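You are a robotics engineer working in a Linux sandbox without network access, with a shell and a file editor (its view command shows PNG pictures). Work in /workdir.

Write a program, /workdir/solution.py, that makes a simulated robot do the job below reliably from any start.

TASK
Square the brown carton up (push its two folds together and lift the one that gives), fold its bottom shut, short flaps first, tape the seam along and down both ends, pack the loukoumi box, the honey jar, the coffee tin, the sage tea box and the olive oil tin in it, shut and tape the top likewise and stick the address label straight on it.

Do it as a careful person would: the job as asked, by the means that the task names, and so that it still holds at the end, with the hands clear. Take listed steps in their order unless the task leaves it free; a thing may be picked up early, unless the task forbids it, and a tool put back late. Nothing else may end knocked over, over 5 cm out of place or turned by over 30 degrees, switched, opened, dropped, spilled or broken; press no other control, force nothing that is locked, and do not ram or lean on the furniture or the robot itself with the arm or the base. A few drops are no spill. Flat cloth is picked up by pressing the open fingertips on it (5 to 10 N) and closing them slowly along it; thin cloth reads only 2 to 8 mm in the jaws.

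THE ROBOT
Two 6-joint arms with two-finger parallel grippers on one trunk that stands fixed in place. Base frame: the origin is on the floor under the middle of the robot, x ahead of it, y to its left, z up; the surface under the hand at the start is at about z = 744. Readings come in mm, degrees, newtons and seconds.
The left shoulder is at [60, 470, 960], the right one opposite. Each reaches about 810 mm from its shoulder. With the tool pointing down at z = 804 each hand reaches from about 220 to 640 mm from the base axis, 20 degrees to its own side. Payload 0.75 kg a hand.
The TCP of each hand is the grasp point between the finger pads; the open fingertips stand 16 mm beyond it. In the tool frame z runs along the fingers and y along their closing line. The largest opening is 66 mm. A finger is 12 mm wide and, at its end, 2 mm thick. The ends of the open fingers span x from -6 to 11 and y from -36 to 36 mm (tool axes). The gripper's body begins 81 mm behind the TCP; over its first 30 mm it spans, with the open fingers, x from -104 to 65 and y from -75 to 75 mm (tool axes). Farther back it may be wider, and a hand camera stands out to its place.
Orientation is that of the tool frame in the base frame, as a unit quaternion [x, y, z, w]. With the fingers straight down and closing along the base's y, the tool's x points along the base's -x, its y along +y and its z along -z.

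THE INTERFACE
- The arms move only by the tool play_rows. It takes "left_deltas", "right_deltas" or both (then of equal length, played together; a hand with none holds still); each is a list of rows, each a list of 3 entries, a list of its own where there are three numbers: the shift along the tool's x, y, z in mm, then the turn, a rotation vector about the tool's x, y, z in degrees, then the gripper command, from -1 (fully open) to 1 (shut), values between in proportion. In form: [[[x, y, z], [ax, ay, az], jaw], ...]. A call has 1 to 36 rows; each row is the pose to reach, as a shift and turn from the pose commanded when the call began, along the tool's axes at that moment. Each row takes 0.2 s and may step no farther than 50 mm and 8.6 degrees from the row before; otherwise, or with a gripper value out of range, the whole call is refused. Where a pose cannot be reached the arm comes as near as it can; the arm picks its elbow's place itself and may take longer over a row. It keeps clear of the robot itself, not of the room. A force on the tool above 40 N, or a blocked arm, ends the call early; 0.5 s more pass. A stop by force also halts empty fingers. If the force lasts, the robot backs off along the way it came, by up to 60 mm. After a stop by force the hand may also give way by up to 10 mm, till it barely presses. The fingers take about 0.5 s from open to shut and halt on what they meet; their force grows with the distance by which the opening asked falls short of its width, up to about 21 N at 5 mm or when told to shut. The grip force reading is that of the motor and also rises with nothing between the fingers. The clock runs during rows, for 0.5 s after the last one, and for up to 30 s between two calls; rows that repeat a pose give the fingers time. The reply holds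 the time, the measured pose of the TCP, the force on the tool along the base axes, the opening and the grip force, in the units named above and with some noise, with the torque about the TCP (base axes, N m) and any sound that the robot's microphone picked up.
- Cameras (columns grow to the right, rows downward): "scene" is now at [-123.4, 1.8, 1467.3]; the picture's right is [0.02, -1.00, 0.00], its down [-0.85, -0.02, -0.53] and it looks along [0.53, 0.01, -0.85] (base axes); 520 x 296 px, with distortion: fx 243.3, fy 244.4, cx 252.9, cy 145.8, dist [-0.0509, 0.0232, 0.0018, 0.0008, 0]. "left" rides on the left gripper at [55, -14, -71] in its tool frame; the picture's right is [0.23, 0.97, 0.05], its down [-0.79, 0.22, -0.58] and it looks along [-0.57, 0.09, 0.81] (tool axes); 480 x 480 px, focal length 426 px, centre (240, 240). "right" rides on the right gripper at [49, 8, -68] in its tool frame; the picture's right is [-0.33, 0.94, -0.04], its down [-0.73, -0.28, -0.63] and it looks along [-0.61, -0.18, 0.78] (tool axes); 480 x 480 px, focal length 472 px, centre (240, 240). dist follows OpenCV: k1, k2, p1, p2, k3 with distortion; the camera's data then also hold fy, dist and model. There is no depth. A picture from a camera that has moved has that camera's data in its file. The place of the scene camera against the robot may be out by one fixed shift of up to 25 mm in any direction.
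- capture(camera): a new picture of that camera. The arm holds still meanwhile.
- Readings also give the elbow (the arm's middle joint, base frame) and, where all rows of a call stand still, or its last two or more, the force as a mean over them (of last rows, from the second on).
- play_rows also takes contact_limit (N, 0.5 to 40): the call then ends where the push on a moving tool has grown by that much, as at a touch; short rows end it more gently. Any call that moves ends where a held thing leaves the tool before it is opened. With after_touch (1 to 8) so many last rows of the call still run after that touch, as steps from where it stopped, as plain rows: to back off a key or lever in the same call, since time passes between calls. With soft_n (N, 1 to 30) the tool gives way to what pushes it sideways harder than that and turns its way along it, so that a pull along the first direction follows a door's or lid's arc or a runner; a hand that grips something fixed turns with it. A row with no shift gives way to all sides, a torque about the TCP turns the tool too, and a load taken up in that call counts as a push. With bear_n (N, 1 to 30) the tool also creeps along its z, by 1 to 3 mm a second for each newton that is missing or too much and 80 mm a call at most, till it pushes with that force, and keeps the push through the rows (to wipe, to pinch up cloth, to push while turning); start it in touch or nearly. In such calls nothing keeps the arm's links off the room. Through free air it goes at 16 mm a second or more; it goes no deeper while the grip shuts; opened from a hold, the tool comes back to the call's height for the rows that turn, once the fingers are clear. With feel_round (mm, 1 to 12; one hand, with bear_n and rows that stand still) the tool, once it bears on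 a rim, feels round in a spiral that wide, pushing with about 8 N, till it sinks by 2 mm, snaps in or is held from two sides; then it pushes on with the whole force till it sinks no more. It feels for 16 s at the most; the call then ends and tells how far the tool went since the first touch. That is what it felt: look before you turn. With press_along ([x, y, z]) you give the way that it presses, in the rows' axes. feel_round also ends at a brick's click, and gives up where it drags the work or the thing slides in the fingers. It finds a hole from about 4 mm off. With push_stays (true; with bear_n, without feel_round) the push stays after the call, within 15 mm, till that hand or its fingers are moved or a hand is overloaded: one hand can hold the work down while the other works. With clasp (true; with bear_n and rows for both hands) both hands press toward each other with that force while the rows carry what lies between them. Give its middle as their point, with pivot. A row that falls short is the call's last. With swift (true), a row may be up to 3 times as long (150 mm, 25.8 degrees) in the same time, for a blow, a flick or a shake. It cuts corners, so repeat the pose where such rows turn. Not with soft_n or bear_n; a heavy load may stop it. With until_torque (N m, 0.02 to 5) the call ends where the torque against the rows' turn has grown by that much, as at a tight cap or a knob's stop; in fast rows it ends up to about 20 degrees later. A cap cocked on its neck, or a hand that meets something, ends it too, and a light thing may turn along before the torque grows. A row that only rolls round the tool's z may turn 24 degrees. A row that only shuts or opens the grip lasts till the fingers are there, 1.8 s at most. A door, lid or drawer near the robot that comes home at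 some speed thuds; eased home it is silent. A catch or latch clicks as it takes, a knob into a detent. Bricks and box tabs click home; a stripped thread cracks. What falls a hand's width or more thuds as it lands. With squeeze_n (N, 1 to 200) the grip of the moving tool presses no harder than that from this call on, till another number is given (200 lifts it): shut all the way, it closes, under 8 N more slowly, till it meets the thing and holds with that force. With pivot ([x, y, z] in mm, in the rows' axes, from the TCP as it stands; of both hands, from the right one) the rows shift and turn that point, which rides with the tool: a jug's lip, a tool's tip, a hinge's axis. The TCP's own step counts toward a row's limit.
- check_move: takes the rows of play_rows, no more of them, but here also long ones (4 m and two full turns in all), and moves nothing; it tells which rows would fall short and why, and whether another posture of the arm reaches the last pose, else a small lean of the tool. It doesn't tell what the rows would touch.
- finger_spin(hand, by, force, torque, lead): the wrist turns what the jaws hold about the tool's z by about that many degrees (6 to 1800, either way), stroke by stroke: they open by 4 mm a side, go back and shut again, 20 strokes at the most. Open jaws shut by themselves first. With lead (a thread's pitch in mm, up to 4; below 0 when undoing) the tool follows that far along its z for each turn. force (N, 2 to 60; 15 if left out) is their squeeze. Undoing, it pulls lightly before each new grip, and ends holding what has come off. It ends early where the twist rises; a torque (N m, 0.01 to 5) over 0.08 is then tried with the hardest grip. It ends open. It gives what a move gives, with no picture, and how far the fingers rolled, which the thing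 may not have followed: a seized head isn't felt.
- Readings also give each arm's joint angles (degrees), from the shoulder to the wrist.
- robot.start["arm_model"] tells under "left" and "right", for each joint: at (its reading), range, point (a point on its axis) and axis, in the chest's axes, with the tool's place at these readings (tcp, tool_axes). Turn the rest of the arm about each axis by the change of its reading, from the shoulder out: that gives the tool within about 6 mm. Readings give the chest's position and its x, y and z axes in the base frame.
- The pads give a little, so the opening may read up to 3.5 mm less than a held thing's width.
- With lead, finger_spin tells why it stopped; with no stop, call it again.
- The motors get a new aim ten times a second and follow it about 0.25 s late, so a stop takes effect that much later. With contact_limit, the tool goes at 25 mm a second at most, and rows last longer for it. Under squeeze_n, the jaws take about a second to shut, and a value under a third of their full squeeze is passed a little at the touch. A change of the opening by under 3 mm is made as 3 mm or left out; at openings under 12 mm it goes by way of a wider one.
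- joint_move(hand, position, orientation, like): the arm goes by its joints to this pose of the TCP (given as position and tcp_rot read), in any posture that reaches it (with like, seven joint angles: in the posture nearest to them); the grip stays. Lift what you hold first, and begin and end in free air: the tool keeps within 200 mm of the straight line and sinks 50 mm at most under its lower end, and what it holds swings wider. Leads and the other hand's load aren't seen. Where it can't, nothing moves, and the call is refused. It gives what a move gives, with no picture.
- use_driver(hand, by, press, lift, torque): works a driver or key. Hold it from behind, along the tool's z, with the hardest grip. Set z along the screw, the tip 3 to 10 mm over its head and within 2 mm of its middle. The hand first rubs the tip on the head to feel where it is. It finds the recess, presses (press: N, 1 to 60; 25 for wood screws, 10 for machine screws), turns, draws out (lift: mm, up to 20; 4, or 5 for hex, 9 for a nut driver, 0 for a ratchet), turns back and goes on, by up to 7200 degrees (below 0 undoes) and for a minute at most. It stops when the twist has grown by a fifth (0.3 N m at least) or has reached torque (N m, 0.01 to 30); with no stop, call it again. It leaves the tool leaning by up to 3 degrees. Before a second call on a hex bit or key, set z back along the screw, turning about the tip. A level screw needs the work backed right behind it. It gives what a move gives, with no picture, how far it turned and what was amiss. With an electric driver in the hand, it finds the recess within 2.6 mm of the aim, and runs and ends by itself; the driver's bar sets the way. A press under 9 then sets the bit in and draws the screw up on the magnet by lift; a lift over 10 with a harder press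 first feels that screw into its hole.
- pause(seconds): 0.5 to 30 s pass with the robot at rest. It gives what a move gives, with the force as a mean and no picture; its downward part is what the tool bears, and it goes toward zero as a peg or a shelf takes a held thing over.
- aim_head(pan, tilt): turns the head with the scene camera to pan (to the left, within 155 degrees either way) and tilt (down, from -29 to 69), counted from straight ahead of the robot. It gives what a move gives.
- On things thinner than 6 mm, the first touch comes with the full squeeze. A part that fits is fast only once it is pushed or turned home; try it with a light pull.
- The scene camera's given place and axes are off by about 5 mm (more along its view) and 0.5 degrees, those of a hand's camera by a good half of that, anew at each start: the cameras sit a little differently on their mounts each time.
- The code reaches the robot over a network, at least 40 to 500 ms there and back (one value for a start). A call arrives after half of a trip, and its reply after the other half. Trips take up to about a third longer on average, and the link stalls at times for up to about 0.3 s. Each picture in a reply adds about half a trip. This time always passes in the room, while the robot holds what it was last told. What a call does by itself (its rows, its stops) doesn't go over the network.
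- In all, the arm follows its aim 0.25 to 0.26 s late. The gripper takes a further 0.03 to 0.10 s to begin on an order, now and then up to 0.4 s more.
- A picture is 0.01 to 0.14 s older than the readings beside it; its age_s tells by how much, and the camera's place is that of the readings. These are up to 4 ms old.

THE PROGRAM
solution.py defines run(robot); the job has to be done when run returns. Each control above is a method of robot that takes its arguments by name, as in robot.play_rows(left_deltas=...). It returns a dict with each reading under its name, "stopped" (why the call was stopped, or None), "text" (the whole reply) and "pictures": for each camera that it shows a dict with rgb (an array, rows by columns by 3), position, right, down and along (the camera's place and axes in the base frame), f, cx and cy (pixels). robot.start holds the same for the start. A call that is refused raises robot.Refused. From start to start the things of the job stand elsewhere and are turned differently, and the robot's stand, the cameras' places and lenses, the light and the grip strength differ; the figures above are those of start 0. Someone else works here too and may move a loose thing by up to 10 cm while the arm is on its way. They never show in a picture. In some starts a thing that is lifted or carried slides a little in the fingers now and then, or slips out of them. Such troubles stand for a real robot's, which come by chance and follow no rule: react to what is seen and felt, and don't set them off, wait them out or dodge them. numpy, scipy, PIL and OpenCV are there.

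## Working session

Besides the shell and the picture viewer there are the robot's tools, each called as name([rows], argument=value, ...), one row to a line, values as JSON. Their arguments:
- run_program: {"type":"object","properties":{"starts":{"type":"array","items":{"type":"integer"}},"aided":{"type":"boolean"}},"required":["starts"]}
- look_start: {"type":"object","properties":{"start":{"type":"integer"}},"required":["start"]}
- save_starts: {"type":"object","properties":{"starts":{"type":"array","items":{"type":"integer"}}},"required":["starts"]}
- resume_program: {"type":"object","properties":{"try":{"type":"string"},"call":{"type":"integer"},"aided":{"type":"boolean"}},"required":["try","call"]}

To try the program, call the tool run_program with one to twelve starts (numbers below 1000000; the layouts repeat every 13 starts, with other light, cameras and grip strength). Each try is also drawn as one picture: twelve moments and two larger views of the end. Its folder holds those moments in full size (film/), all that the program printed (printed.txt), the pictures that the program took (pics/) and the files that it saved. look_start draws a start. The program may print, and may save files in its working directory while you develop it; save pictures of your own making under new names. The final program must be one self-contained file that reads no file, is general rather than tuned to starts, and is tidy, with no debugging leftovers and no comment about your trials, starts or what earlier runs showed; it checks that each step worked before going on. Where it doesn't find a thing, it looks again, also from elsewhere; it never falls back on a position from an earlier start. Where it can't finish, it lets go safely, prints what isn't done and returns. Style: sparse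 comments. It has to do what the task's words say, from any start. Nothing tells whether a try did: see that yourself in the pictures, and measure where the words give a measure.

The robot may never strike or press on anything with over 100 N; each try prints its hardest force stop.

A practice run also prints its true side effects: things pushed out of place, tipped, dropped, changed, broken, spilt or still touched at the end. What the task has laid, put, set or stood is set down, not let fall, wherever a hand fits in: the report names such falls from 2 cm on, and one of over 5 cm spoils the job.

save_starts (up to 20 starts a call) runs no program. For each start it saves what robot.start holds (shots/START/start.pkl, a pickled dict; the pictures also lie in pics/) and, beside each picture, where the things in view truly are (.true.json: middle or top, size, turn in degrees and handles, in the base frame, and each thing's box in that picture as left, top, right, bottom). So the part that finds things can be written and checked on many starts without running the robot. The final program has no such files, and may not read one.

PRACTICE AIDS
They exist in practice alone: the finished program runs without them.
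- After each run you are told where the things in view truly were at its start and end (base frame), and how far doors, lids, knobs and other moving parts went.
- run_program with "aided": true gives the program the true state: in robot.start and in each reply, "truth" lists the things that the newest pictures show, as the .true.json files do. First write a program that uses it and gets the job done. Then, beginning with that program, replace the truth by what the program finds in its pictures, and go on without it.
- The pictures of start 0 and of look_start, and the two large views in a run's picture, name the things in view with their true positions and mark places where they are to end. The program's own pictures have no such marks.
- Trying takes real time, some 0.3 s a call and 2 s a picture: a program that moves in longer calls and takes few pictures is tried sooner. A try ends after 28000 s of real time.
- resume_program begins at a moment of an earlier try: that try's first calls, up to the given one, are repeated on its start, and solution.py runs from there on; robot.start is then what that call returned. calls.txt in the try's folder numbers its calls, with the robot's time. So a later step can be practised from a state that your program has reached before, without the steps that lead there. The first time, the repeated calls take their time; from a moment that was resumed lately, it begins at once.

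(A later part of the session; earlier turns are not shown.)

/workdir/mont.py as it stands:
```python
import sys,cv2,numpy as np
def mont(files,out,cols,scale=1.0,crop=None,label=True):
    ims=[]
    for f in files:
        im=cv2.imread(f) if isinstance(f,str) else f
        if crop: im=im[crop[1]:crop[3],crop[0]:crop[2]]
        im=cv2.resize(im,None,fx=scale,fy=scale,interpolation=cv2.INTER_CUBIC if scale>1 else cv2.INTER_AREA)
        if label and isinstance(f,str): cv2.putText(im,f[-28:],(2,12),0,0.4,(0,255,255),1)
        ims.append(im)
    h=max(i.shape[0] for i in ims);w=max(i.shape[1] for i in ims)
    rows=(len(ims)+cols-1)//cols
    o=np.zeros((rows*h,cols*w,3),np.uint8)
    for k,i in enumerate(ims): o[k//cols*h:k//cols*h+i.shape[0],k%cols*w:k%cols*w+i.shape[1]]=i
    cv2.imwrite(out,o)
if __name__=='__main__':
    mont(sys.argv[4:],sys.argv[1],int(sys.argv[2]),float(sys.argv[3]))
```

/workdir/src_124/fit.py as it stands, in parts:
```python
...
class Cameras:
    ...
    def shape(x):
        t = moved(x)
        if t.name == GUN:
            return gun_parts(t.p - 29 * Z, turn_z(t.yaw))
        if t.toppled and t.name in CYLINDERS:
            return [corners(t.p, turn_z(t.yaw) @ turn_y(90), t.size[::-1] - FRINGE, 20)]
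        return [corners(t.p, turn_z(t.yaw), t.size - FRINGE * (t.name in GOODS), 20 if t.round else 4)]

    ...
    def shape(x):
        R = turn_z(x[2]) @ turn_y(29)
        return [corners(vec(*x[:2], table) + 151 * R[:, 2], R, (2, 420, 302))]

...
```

run_program(starts=[200,201,202,203,204,205,206])

```text
start 200: the program ran to its end; ended at 1544 s after 675 calls; force stops 0; side effects: none; picture: runs/125_start200/film.png
truly, at the start (base frame, mm): brown carton middle [494.0, -184.0, 741.0], turned -95.0 degrees; loukoumi box middle [431.0, 92.0, 755.0], turned 173.0 degrees; brown carton inside top [450.0, -179.0, 823.0], turned -95.0 degrees; honey jar middle [307.0, 100.0, 772.0], turned -133.0 degrees; coffee tin middle [357.0, 285.0, 777.0], turned 4.0 degrees; sage tea box middle [567.0, 227.0, 773.0], turned -168.0 degrees; olive oil tin middle [439.0, 173.0, 777.0], turned -158.0 degrees; address label middle [575.0, 116.0, 815.0], turned -103.0 degrees; brown carton left bottom flap middle [411.0, -135.0, 748.0], turned to 0.0 degrees (shut 90.0, open 0.0); brown carton front bottom flap middle [403.0, -175.0, 741.0], turned to 0.0 degrees (shut 90.0, open 0.0); brown carton left wall middle [498.0, -144.0, 748.0], turned to 2.0 degrees (shut 90.0, open 0.0); brown carton back bottom flap middle [388.0, -334.0, 751.0], turned to 0.0 degrees (shut 90.0, open 0.0); label feeder middle [600.0, 110.0, 777.0], turned -103.0 degrees; brown carton back wall middle [479.0, -343.0, 751.0], turned to 178.0 degrees (shut 90.0, open 0.0); brown carton left top flap middle [585.0, -152.0, 748.0], turned to 0.0 degrees (shut 90.0, open 0.0); brown carton front top flap middle [585.0, -192.0, 741.0], turned to 0.0 degrees (shut 90.0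, open 0.0)
truly, at the end (base frame, mm): address label middle [376.0, -170.0, 844.0], turned 177.0 degrees; notched rail middle [394.0, 622.0, 773.0], turned -43.0 degrees; brown carton right wall middle [410.0, -291.0, 792.0], turned to 89.4 degrees (shut 90.0, open 0.0); notched rail middle [419.0, 649.0, 773.0], turned -43.0 degrees; wind shield middle [443.0, 675.0, 787.0], turned -43.0 degrees; slotted rack middle [419.0, 649.0, 749.0], turned -43.0 degrees; brown carton back top flap middle [376.0, -168.0, 842.0], turned to 90.2 degrees (shut 90.0, open 0.0); red tape gun middle [536.0, -576.0, 768.0], turned 9.0 degrees; brown carton front top flap middle [458.0, -171.0, 842.0], turned to 90.2 degrees (shut 90.0, open 0.0); brown carton back wall middle [335.0, -166.0, 792.0], turned to 90.6 degrees (shut 90.0, open 0.0); battery middle [520.0, 773.0, 764.0], turned -107.0 degrees; brown carton left top flap middle [422.0, -89.0, 839.0], turned to 89.9 degrees (shut 90.0, open 0.0)
truly, parts that move: brown carton left bottom flap turns from 90 (shut) to 0 (open) degrees: 0 at the start, 0 to 118.4 on the way, 89.7 at the end; brown carton front bottom flap turns from 90 (shut) to 0 (open) degrees: 0 at the start, -4.5 to 90.3 on the way, 90 at the end; brown carton left wall turns from 90 (shut) to 0 (open) degrees: 2 at the start, 2 to 100.6 on the way, 89.4 at the end; brown carton back bottom flap turns from 90 (shut) to 0 (open) degrees: 0 at the start, -12.8 to 90.3 on the way, 90 at the end; brown carton back wall turns from 90 (shut) to 0 (open) degrees: 178 at the start, 79.4 to 178 on the way, 90.6 at the end; brown carton left top flap turns from 90 (shut) to 0 (open) degrees: 0 at the start, 0 to 99.4 on the way, 89.9 at the end; brown carton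 front top flap turns from 90 (shut) to 0 (open) degrees: 0 at the start, -0.8 to 90.3 on the way, 90.2 at the end; brown carton back top flap turns from 90 (shut) to 0 (open) degrees: 0 at the start, -9.8 to 90.3 on the way, 90.2 at the end
Once more, as the loukoumi box has moved.

start 201: the program ran to its end; ended at 1619 s after 619 calls; force stops 0; side effects: none; picture: runs/125_start201/film.png
truly, at the start (base frame, mm): brown carton middle [312.0, -180.0, 733.0], turned -110.0 degrees; loukoumi box middle [293.0, 139.0, 747.0], turned 126.0 degrees; brown carton inside top [270.0, -165.0, 815.0], turned -110.0 degrees; honey jar middle [382.0, 77.0, 762.0], turned 154.0 degrees; coffee tin middle [436.0, 216.0, 765.0], turned 58.0 degrees; sage tea box middle [415.0, 337.0, 764.0], turned 27.0 degrees; olive oil tin middle [314.0, 350.0, 765.0], turned -105.0 degrees; address label middle [579.0, 48.0, 806.0], turned -64.0 degrees; brown carton left wall middle [326.0, -142.0, 740.0], turned to 2.0 degrees (shut 90.0, open 0.0); brown carton left bottom flap middle [244.0, -113.0, 740.0], turned to 0.0 degrees (shut 90.0, open 0.0); brown carton left top flap middle [408.0, -172.0, 740.0], turned to 0.0 degrees (shut 90.0, open 0.0); brown carton front bottom flap middle [226.0, -149.0, 733.0], turned to 0.0 degrees (shut 90.0, open 0.0); brown carton front top flap middle [398.0, -211.0, 733.0], turned to 0.0 degrees (shut 90.0, open 0.0); brown carton back wall middle [258.0, -330.0, 742.0], turned to 178.0 degrees (shut 90.0, open 0.0); brown carton back bottom flap middle [172.0, -300.0, 742.0], turned to 0.0 degrees (shut 90.0, open 0.0); brown carton back top flap middle [344.0, -361.0, 742.0], turned to 0.0 degrees (shut 90.0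, open 0.0)
truly, at the end (base frame, mm): address label middle [321.0, -175.0, 836.0], turned 177.0 degrees; red tape gun middle [400.0, -585.0, 760.0], turned 5.0 degrees; brown carton right wall middle [350.0, -294.0, 784.0], turned to 89.6 degrees (shut 90.0, open 0.0); brown carton back top flap middle [317.0, -170.0, 834.0], turned to 90.2 degrees (shut 90.0, open 0.0); brown carton front top flap middle [399.0, -175.0, 834.0], turned to 90.2 degrees (shut 90.0, open 0.0); notched rail middle [497.0, 717.0, 764.0], turned -10.0 degrees; brown carton back wall middle [276.0, -168.0, 784.0], turned to 90.4 degrees (shut 90.0, open 0.0); notched rail middle [519.0, 748.0, 764.0], turned -10.0 degrees; slotted rack middle [519.0, 748.0, 741.0], turned -10.0 degrees; wind shield middle [525.0, 783.0, 777.0], turned -10.0 degrees; brown carton left top flap middle [363.0, -91.0, 830.0], turned to 89.9 degrees (shut 90.0, open 0.0)
truly, parts that move: brown carton left wall turns from 90 (shut) to 0 (open) degrees: 2 at the start, 2 to 100.4 on the way, 89.6 at the end; brown carton left bottom flap turns from 90 (shut) to 0 (open) degrees: 0 at the start, 0 to 114.8 on the way, 89.7 at the end; brown carton left top flap turns from 90 (shut) to 0 (open) degrees: 0 at the start, 0 to 99.2 on the way, 89.9 at the end; brown carton front bottom flap turns from 90 (shut) to 0 (open) degrees: 0 at the start, -4.3 to 90.3 on the way, 90 at the end; brown carton front top flap turns from 90 (shut) to 0 (open) degrees: 0 at the start, -2.9 to 90.3 on the way, 90.2 at the end; brown carton back wall turns from 90 (shut) to 0 (open) degrees: 178 at the start, 79.7 to 178 on the way, 90.4 at the end; brown carton back bottom flap turns from 90 (shut) to 0 (open) degrees: 0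 at the start, -11.5 to 90.3 on the way, 90 at the end; brown carton back top flap turns from 90 (shut) to 0 (open) degrees: 0 at the start, -8.6 to 90.3 on the way, 90.2 at the end

start 202: the program ran to its end; ended at 1638 s after 660 calls; force stops 0; side effects: none; picture: runs/125_start202/film.png
truly, at the start (base frame, mm): brown carton middle [368.0, -202.0, 742.0], turned -94.0 degrees; loukoumi box middle [457.0, -18.0, 758.0], turned -104.0 degrees; brown carton inside top [324.0, -199.0, 824.0], turned -94.0 degrees; honey jar middle [342.0, 134.0, 773.0], turned -47.0 degrees; coffee tin middle [450.0, 245.0, 779.0], turned -13.0 degrees; sage tea box middle [356.0, 223.0, 776.0], turned 66.0 degrees; olive oil tin middle [518.0, 182.0, 779.0], turned -124.0 degrees; address label middle [563.0, 23.0, 816.0], turned -103.0 degrees; label feeder middle [588.0, 18.0, 778.0], turned -103.0 degrees; brown carton left bottom flap middle [284.0, -156.0, 749.0], turned to 0.0 degrees (shut 90.0, open 0.0); brown carton left wall middle [371.0, -162.0, 749.0], turned to 2.0 degrees (shut 90.0, open 0.0); brown carton front bottom flap middle [277.0, -195.0, 742.0], turned to 0.0 degrees (shut 90.0, open 0.0); brown carton left top flap middle [459.0, -169.0, 749.0], turned to 0.0 degrees (shut 90.0, open 0.0); brown carton front top flap middle [460.0, -209.0, 742.0], turned to 0.0 degrees (shut 90.0, open 0.0); brown carton back bottom flap middle [265.0, -355.0, 752.0], turned to 0.0 degrees (shut 90.0, open 0.0); brown carton back wall middle [356.0, -362.0, 752.0], turned to 178.0 degrees (shut 90.0, open 0.0)
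truly, at the end (base frame, mm): address label middle [349.0, -174.0, 846.0], turned 175.0 degrees; red tape gun middle [346.0, -621.0, 769.0], turned 28.0 degrees; brown carton right wall middle [376.0, -296.0, 793.0], turned to 89.3 degrees (shut 90.0, open 0.0); brown carton back top flap middle [345.0, -172.0, 843.0], turned to 90.2 degrees (shut 90.0, open 0.0); brown carton front top flap middle [427.0, -177.0, 843.0], turned to 90.2 degrees (shut 90.0, open 0.0); notched rail middle [584.0, 620.0, 771.0], turned -13.0 degrees; brown carton back wall middle [305.0, -169.0, 793.0], turned to 90.7 degrees (shut 90.0, open 0.0); notched rail middle [592.0, 652.0, 771.0], turned -13.0 degrees; wind shield middle [599.0, 685.0, 784.0], turned -13.0 degrees; slotted rack middle [592.0, 652.0, 750.0], turned -13.0 degrees; brown carton left top flap middle [393.0, -94.0, 840.0], turned to 89.9 degrees (shut 90.0, open 0.0)
truly, parts that move: brown carton left bottom flap turns from 90 (shut) to 0 (open) degrees: 0 at the start, 0 to 117.4 on the way, 89.7 at the end; brown carton left wall turns from 90 (shut) to 0 (open) degrees: 2 at the start, 2 to 98.7 on the way, 89.3 at the end; brown carton front bottom flap turns from 90 (shut) to 0 (open) degrees: 0 at the start, -4.5 to 90.3 on the way, 90 at the end; brown carton left top flap turns from 90 (shut) to 0 (open) degrees: 0 at the start, 0 to 99.1 on the way, 89.9 at the end; brown carton front top flap turns from 90 (shut) to 0 (open) degrees: 0 at the start, -0.6 to 90.3 on the way, 90.2 at the end; brown carton back bottom flap turns from 90 (shut) to 0 (open) degrees: 0 at the start, -11.6 to 90.3 on the way, 90 at the end; brown carton back wall turns from 90 (shut) to 0 (open) degrees: 178 at the start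, 81.3 to 178 on the way, 90.7 at the end; brown carton back top flap turns from 90 (shut) to 0 (open) degrees: 0 at the start, -11.3 to 90.3 on the way, 90.2 at the end
Once more, as a move ended early (stopped in row 8 (right hand): the held thing left the tool).

start 203: the program ran to its end; ended at 1623 s after 613 calls; force stops 0; side effects: none; picture: runs/125_start203/film.png
truly, at the start (base frame, mm): brown carton middle [445.0, -183.0, 733.0], turned -87.0 degrees; loukoumi box middle [338.0, 90.0, 748.0], turned -1.0 degrees; brown carton inside top [401.0, -185.0, 814.0], turned -87.0 degrees; honey jar middle [553.0, 243.0, 764.0], turned 12.0 degrees; coffee tin middle [425.0, 229.0, 766.0], turned 162.0 degrees; sage tea box middle [333.0, 235.0, 766.0], turned -49.0 degrees; olive oil tin middle [420.0, 41.0, 766.0], turned 59.0 degrees; address label middle [539.0, 100.0, 806.0], turned -82.0 degrees; brown carton left bottom flap middle [356.0, -147.0, 739.0], turned to 0.0 degrees (shut 90.0, open 0.0); label feeder middle [565.0, 104.0, 768.0], turned -82.0 degrees; brown carton front bottom flap middle [354.0, -187.0, 733.0], turned to 0.0 degrees (shut 90.0, open 0.0); brown carton left wall middle [444.0, -143.0, 739.0], turned to 2.0 degrees (shut 90.0, open 0.0); brown carton back bottom flap middle [362.0, -347.0, 742.0], turned to 0.0 degrees (shut 90.0, open 0.0); brown carton left top flap middle [531.0, -139.0, 739.0], turned to 0.0 degrees (shut 90.0, open 0.0); brown carton back wall middle [453.0, -343.0, 742.0], turned to 178.0 degrees (shut 90.0, open 0.0); brown carton front top flap middle [537.0, -179.0, 733.0], turned to 0.0 degrees (shut 90.0, open 0.0)
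truly, at the end (base frame, mm): address label middle [353.0, -166.0, 836.0], turned 175.0 degrees; brown carton right wall middle [381.0, -291.0, 783.0], turned to 89.7 degrees (shut 90.0, open 0.0); red tape gun middle [355.0, -634.0, 760.0], turned 7.0 degrees; brown carton back top flap middle [350.0, -166.0, 834.0], turned to 90.3 degrees (shut 90.0, open 0.0); brown carton front top flap middle [432.0, -172.0, 834.0], turned to 90.2 degrees (shut 90.0, open 0.0); notched rail middle [533.0, 657.0, 764.0], turned -5.0 degrees; notched rail middle [536.0, 693.0, 764.0], turned -5.0 degrees; brown carton back wall middle [309.0, -163.0, 783.0], turned to 90.3 degrees (shut 90.0, open 0.0); wind shield middle [540.0, 729.0, 778.0], turned -5.0 degrees; slotted rack middle [536.0, 693.0, 741.0], turned -5.0 degrees; brown carton left top flap middle [398.0, -88.0, 830.0], turned to 90.0 degrees (shut 90.0, open 0.0)
truly, parts that move: brown carton left bottom flap turns from 90 (shut) to 0 (open) degrees: 0 at the start, 0 to 117.7 on the way, 89.7 at the end; brown carton front bottom flap turns from 90 (shut) to 0 (open) degrees: 0 at the start, -5.6 to 90.3 on the way, 90 at the end; brown carton left wall turns from 90 (shut) to 0 (open) degrees: 2 at the start, 2 to 98.1 on the way, 89.7 at the end; brown carton back bottom flap turns from 90 (shut) to 0 (open) degrees: 0 at the start, -13 to 90.3 on the way, 90 at the end; brown carton left top flap turns from 90 (shut) to 0 (open) degrees: 0 at the start, 0 to 99.4 on the way, 90 at the end; brown carton back wall turns from 90 (shut) to 0 (open) degrees: 178 at the start, 81.9 to 178 on the way, 90.3 at the end; brown carton front top flap turns from 90 (shut) to 0 (open) degrees: 0 at the start, -0.6 to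 90.3 on the way, 90.2 at the end; brown carton back top flap turns from 90 (shut) to 0 (open) degrees: 0 at the start, -10 to 90.3 on the way, 90.3 at the end

start 204: the program ran to its end; ended at 2219 s after 821 calls; force stops 1, the hardest at 40 N; side effects: none; picture: runs/125_start204/film.png
truly, at the start (base frame, mm): brown carton middle [413.0, -163.0, 732.0], turned -124.0 degrees; loukoumi box middle [318.0, 124.0, 748.0], turned -92.0 degrees; brown carton inside top [375.0, -139.0, 814.0], turned -124.0 degrees; honey jar middle [311.0, 305.0, 764.0], turned -83.0 degrees; coffee tin middle [536.0, 244.0, 764.0], turned 155.0 degrees; sage tea box middle [414.0, 277.0, 767.0], turned 136.0 degrees; olive oil tin middle [404.0, 88.0, 764.0], turned -55.0 degrees; address label middle [573.0, 97.0, 805.0], turned -100.0 degrees; brown carton front bottom flap middle [336.0, -113.0, 732.0], turned to 0.0 degrees (shut 90.0, open 0.0); brown carton left bottom flap middle [362.0, -81.0, 739.0], turned to 0.0 degrees (shut 90.0, open 0.0); brown carton left wall middle [435.0, -130.0, 739.0], turned to 2.0 degrees (shut 90.0, open 0.0); brown carton back bottom flap middle [248.0, -246.0, 742.0], turned to 0.0 degrees (shut 90.0, open 0.0); brown carton back wall middle [324.0, -296.0, 742.0], turned to 178.0 degrees (shut 90.0, open 0.0); brown carton left top flap middle [508.0, -178.0, 739.0], turned to 0.0 degrees (shut 90.0, open 0.0); brown carton front top flap middle [489.0, -214.0, 732.0], turned to 0.0 degrees (shut 90.0, open 0.0); brown carton back top flap middle [400.0, -347.0, 742.0], turned to 0.0 degrees (shut 90.0, open 0.0)
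truly, at the end (base frame, mm): address label middle [354.0, -176.0, 835.0], turned 176.0 degrees; red tape gun middle [433.0, -574.0, 759.0], turned 54.0 degrees; brown carton right wall middle [383.0, -298.0, 783.0], turned to 89.1 degrees (shut 90.0, open 0.0); brown carton back top flap middle [351.0, -175.0, 833.0], turned to 90.2 degrees (shut 90.0, open 0.0); brown carton front top flap middle [433.0, -178.0, 833.0], turned to 90.2 degrees (shut 90.0, open 0.0); brown carton back wall middle [310.0, -172.0, 783.0], turned to 90.9 degrees (shut 90.0, open 0.0); notched rail middle [487.0, 734.0, 762.0], turned -6.0 degrees; notched rail middle [491.0, 769.0, 762.0], turned -6.0 degrees; brown carton left top flap middle [398.0, -96.0, 829.0], turned to 90.0 degrees (shut 90.0, open 0.0)
truly, parts that move: brown carton front bottom flap turns from 90 (shut) to 0 (open) degrees: 0 at the start, -4.1 to 90.3 on the way, 90 at the end; brown carton left bottom flap turns from 90 (shut) to 0 (open) degrees: 0 at the start, 0 to 119.7 on the way, 89.7 at the end; brown carton left wall turns from 90 (shut) to 0 (open) degrees: 2 at the start, 2 to 107 on the way, 89.1 at the end; brown carton back bottom flap turns from 90 (shut) to 0 (open) degrees: 0 at the start, -11.7 to 90.3 on the way, 90 at the end; brown carton back wall turns from 90 (shut) to 0 (open) degrees: 178 at the start, 73 to 178 on the way, 90.9 at the end; brown carton left top flap turns from 90 (shut) to 0 (open) degrees: 0 at the start, 0 to 98.7 on the way, 90 at the end; brown carton front top flap turns from 90 (shut) to 0 (open) degrees: 0 at the start, -2.2 to 90.3 on the way, 90.2 at the end; brown carton back top flap turns from 90 (shut) to 0 (open) degrees: 0 at the start, -7.8 to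 90.3 on the way, 90.2 at the end
Once more, as the honey jar has moved.
Once more, as the carton does not get to its place.
Once more, as a move ended early (stopped in row 20 (left hand): the force on the tool passed its limit at 40 N (the readings are from after the stop)).

start 205: the program ran to its end; ended at 1792 s after 703 calls; force stops 0; side effects: none; picture: runs/125_start205/film.png
truly, at the start (base frame, mm): brown carton middle [498.0, -147.0, 745.0], turned -95.0 degrees; loukoumi box middle [347.0, 160.0, 761.0], turned 122.0 degrees; brown carton inside top [454.0, -144.0, 827.0], turned -95.0 degrees; honey jar middle [489.0, 50.0, 773.0], turned -56.0 degrees; coffee tin middle [473.0, 127.0, 780.0], turned 110.0 degrees; sage tea box middle [418.0, 274.0, 780.0], turned 180.0 degrees; olive oil tin middle [611.0, 225.0, 780.0], turned -10.0 degrees; address label middle [663.0, 129.0, 818.0], turned -106.0 degrees; brown carton left bottom flap middle [415.0, -100.0, 752.0], turned to 0.0 degrees (shut 90.0, open 0.0); brown carton front bottom flap middle [407.0, -139.0, 745.0], turned to 0.0 degrees (shut 90.0, open 0.0); brown carton back bottom flap middle [393.0, -299.0, 754.0], turned to 0.0 degrees (shut 90.0, open 0.0); brown carton left wall middle [502.0, -107.0, 752.0], turned to 2.0 degrees (shut 90.0, open 0.0); brown carton back wall middle [484.0, -307.0, 754.0], turned to 178.0 degrees (shut 90.0, open 0.0); brown carton left top flap middle [589.0, -115.0, 752.0], turned to 0.0 degrees (shut 90.0, open 0.0); brown carton front top flap middle [589.0, -155.0, 745.0], turned to 0.0 degrees (shut 90.0, open 0.0); brown carton back top flap middle [575.0, -315.0, 754.0], turned to 0.0 degrees (shut 90.0,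 open 0.0)
truly, at the end (base frame, mm): address label middle [434.0, -94.0, 848.0], turned 177.0 degrees; notched rail middle [383.0, 711.0, 777.0], turned -26.0 degrees; red tape gun middle [563.0, -511.0, 772.0], turned -19.0 degrees; notched rail middle [400.0, 744.0, 777.0], turned -26.0 degrees; slotted rack middle [400.0, 744.0, 753.0], turned -26.0 degrees; wind shield middle [416.0, 777.0, 791.0], turned -26.0 degrees; brown carton back top flap middle [427.0, -98.0, 846.0], turned to 90.2 degrees (shut 90.0, open 0.0)
truly, parts that move: brown carton left bottom flap turns from 90 (shut) to 0 (open) degrees: 0 at the start, 0 to 117.9 on the way, 89.7 at the end; brown carton front bottom flap turns from 90 (shut) to 0 (open) degrees: 0 at the start, -3.6 to 90.3 on the way, 90 at the end; brown carton back bottom flap turns from 90 (shut) to 0 (open) degrees: 0 at the start, -1.9 to 90.3 on the way, 90 at the end; brown carton left wall turns from 90 (shut) to 0 (open) degrees: 2 at the start, 2 to 98.4 on the way, 87.6 at the end; brown carton back wall turns from 90 (shut) to 0 (open) degrees: 178 at the start, 81.6 to 178 on the way, 92.4 at the end; brown carton left top flap turns from 90 (shut) to 0 (open) degrees: 0 at the start, 0 to 99.7 on the way, 89.9 at the end; brown carton front top flap turns from 90 (shut) to 0 (open) degrees: 0 at the start, -1.9 to 90.3 on the way, 90.2 at the end; brown carton back top flap turns from 90 (shut) to 0 (open) degrees: 0 at the start, -4.4 to 90.3 on the way, 90.2 at the end
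Once more, as the loukoumi box has moved.
Once more, as a move ended early (stopped in row 13 (right hand): the held thing left the tool).

start 206: the program ran to its end; ended at 1521 s after 640 calls; force stops 0; side effects: none; picture: runs/125_start206/film.png
truly, at the start (base frame, mm): brown carton middle [495.0, -64.0, 741.0], turned -96.0 degrees; loukoumi box middle [436.0, 376.0, 756.0], turned 146.0 degrees; brown carton inside top [451.0, -59.0, 823.0], turned -96.0 degrees; honey jar middle [338.0, 278.0, 772.0], turned 80.0 degrees; coffee tin middle [572.0, 85.0, 777.0], turned -65.0 degrees; sage tea box middle [361.0, 137.0, 774.0], turned -27.0 degrees; olive oil tin middle [456.0, 148.0, 777.0], turned -100.0 degrees; address label middle [563.0, 202.0, 815.0], turned -79.0 degrees; brown carton front bottom flap middle [404.0, -55.0, 741.0], turned to 0.0 degrees (shut 90.0, open 0.0); brown carton left bottom flap middle [412.0, -15.0, 748.0], turned to 0.0 degrees (shut 90.0, open 0.0); brown carton back bottom flap middle [387.0, -213.0, 751.0], turned to 0.0 degrees (shut 90.0, open 0.0); brown carton left wall middle [499.0, -24.0, 748.0], turned to 2.0 degrees (shut 90.0, open 0.0); brown carton back wall middle [478.0, -223.0, 751.0], turned to 178.0 degrees (shut 90.0, open 0.0); label feeder middle [589.0, 207.0, 777.0], turned -79.0 degrees; brown carton left top flap middle [586.0, -34.0, 748.0], turned to 0.0 degrees (shut 90.0, open 0.0); brown carton front top flap middle [586.0, -74.0, 741.0], turned to 0.0 degrees (shut 90.0, open 0.0)
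truly, at the end (base frame, mm): address label middle [433.0, -93.0, 844.0], turned 178.0 degrees; notched rail middle [307.0, 753.0, 775.0], turned 64.0 degrees; notched rail middle [273.0, 770.0, 775.0], turned 64.0 degrees; wind shield middle [238.0, 787.0, 790.0], turned 64.0 degrees; red tape gun middle [624.0, -469.0, 768.0], turned -9.0 degrees; slotted rack middle [273.0, 770.0, 750.0], turned 64.0 degrees; brown carton back top flap middle [431.0, -96.0, 842.0], turned to 90.2 degrees (shut 90.0, open 0.0)
truly, parts that move: brown carton front bottom flap turns from 90 (shut) to 0 (open) degrees: 0 at the start, -6 to 90.3 on the way, 90 at the end; brown carton left bottom flap turns from 90 (shut) to 0 (open) degrees: 0 at the start, 0 to 115.2 on the way, 89.7 at the end; brown carton back bottom flap turns from 90 (shut) to 0 (open) degrees: 0 at the start, -11.6 to 90.3 on the way, 90.2 at the end; brown carton left wall turns from 90 (shut) to 0 (open) degrees: 2 at the start, 2 to 98.3 on the way, 87.6 at the end; brown carton back wall turns from 90 (shut) to 0 (open) degrees: 178 at the start, 81.7 to 178 on the way, 92.4 at the end; brown carton left top flap turns from 90 (shut) to 0 (open) degrees: 0 at the start, -1.2 to 99.4 on the way, 89.9 at the end; brown carton front top flap turns from 90 (shut) to 0 (open) degrees: 0 at the start, -0.6 to 90.3 on the way, 90.2 at the end; brown carton back top flap turns from 90 (shut) to 0 (open) degrees: 0 at the start, -2.3 to 90.3 on the way, 90.2 at the end
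```

View /workdir/runs/125_start205/film.png

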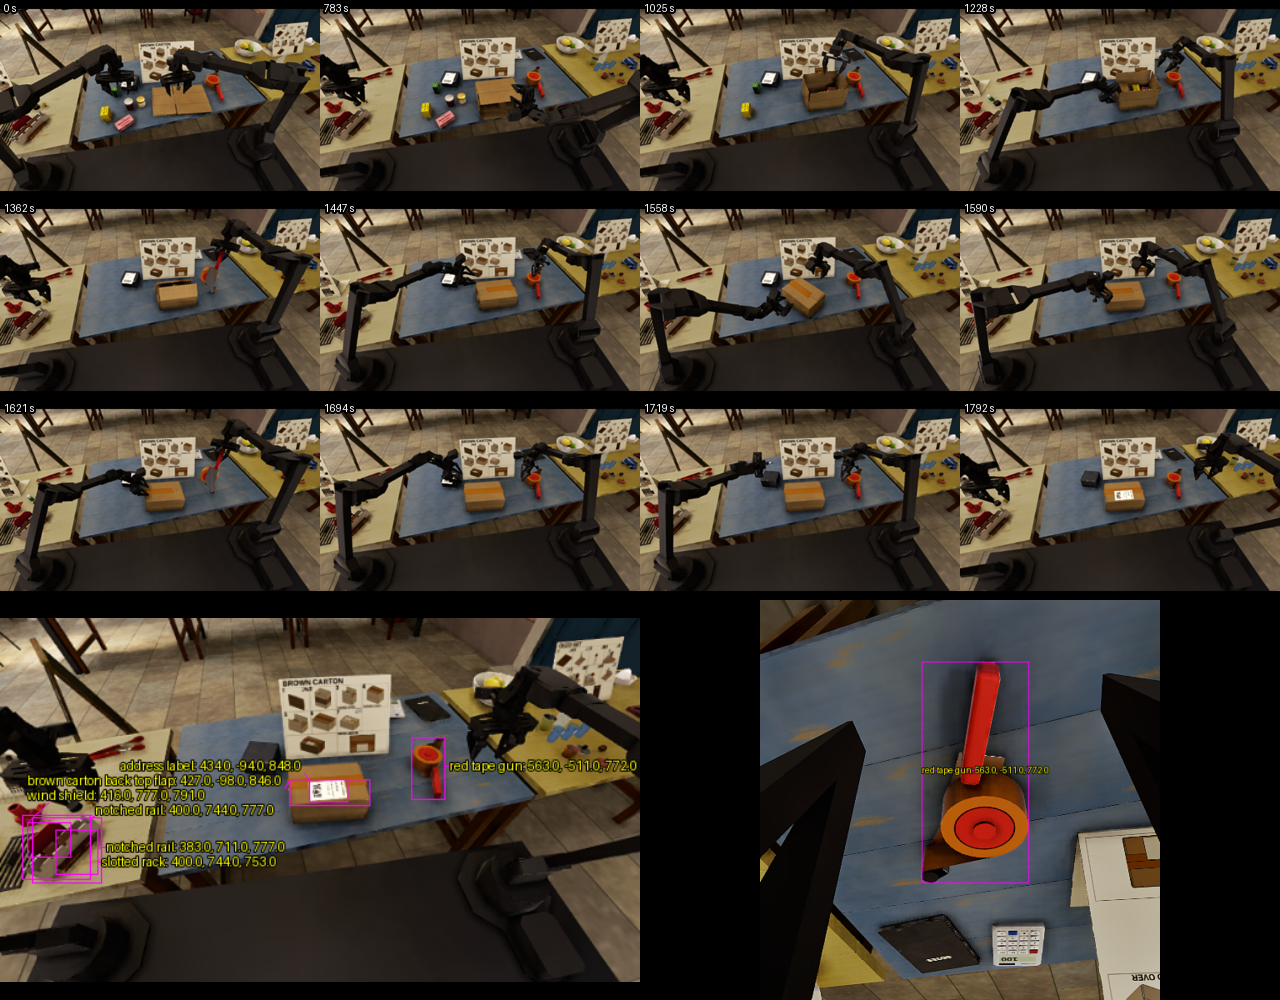

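```bash
cd /workdir && ls runs/125_start205 runs/125_start205/film && ls runs/125_start205/pics | wc -l && ls runs/125_start205/pics | tail -8 && cat pick.py && cat after
```

```text
runs/125_start205:
calls.txt
film
film.png
pics
printed.txt
solution.py

runs/125_start205/film:
00_0s.png
01_783s.png
02_1025s.png
03_1228s.png
04_1362s.png
05_1447s.png
06_1558s.png
07_1590s.png
08_1621s.png
09_1694s.png
10_1719s.png
11_1792s.png
520
718_scene.json
718_scene.png
719_right.json
719_right.png
729_scene.json
729_scene.png
730_right.json
730_right.png
#!/usr/bin/env python3
"""pick.py RUN cols scale n1 n2 ... : chosen pictures"""
import sys,cv2,numpy as np,pickle,os
from mont import mont
from sheet import rundir
V=pickle.load(open(rundir(sys.argv[1])+'/views.pkl','rb'));ims=[]
for n in map(int,sys.argv[4:]):
    v=V[n] if n<0 else min(V,key=lambda v:abs(v['n']-n));im=v['rgb'][:,:,::-1];c=v['hand'] or 'scene'
    if v['hand']: im=np.rot90(im,int(np.round(np.degrees(np.arctan2(v['R'][2,0],-v['R'][2,1]))/90))).copy()
    else:
        q=(np.array([400,-150,850])-v['p'])@v['R'];u=q[:2]/q[2]*v['focal']+v['centre'];w=int(v['focal'][0]*float(os.environ.get('Z',0.75)))
        im=cv2.resize(cv2.getRectSubPix(im.copy(),(w,w),tuple(u)),(480,480),interpolation=cv2.INTER_CUBIC)
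    im=(255*(im/255.)**0.75).astype(np.uint8);cv2.putText(im,str(v['n'])+c[0],(3,26),0,1,(0,255,255),2);ims.append(im)
mont(ims,'/workdir/v/a.png',int(sys.argv[2]),float(sys.argv[3]))
#!/bin/bash
cd /workdir; date; r=${1:-$(ls -d runs/*_start* | tail -1 | cut -c6-8)}; echo $r; ./sm $r 130 16; for d in runs/${r}_*; do grep '^   in' $d/log.txt | tail -1; done
```

```bash
cd /workdir && cat > ends.py <<'E'
#!/usr/bin/env python3
"""ends.py RUN : last film frame of each start, cropped"""
import sys,glob,cv2,numpy as np
from mont import mont
ims=[]
for d in sorted(glob.glob(f'/workdir/runs/{sys.argv[1]}_start*')):
    im=cv2.imread(sorted(glob.glob(d+'/film/*.png'))[-1]);h,w=im.shape[:2]
    im=cv2.resize(im[int(h*.15):int(h*.78),int(w*.25):int(w*.8)],(620,400),interpolation=cv2.INTER_CUBIC)
    im=(255*(im/255.)**0.8).astype(np.uint8);cv2.putText(im,d.split('start')[1],(3,26),0,1,(0,255,255),2);ims.append(im)
while len(ims)%3: ims.append(np.zeros_like(ims[0]))
cv2.imwrite('/workdir/v/a.png',cv2.resize(np.vstack([np.hstack(ims[i:i+3]) for i in range(0,len(ims),3)]),None,fx=.8,fy=.8,interpolation=cv2.INTER_AREA))
E
python3 ends.py 125; grep -n "" runs/125_start204/calls.txt | sed -n '1,3p'; grep -n -i "force\|stop" runs/125_start204/calls.txt | head
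```

```text
1:1 1.0 s joint_move
2:2 4.3 s play_rows
3:3 5.5 s joint_move
```

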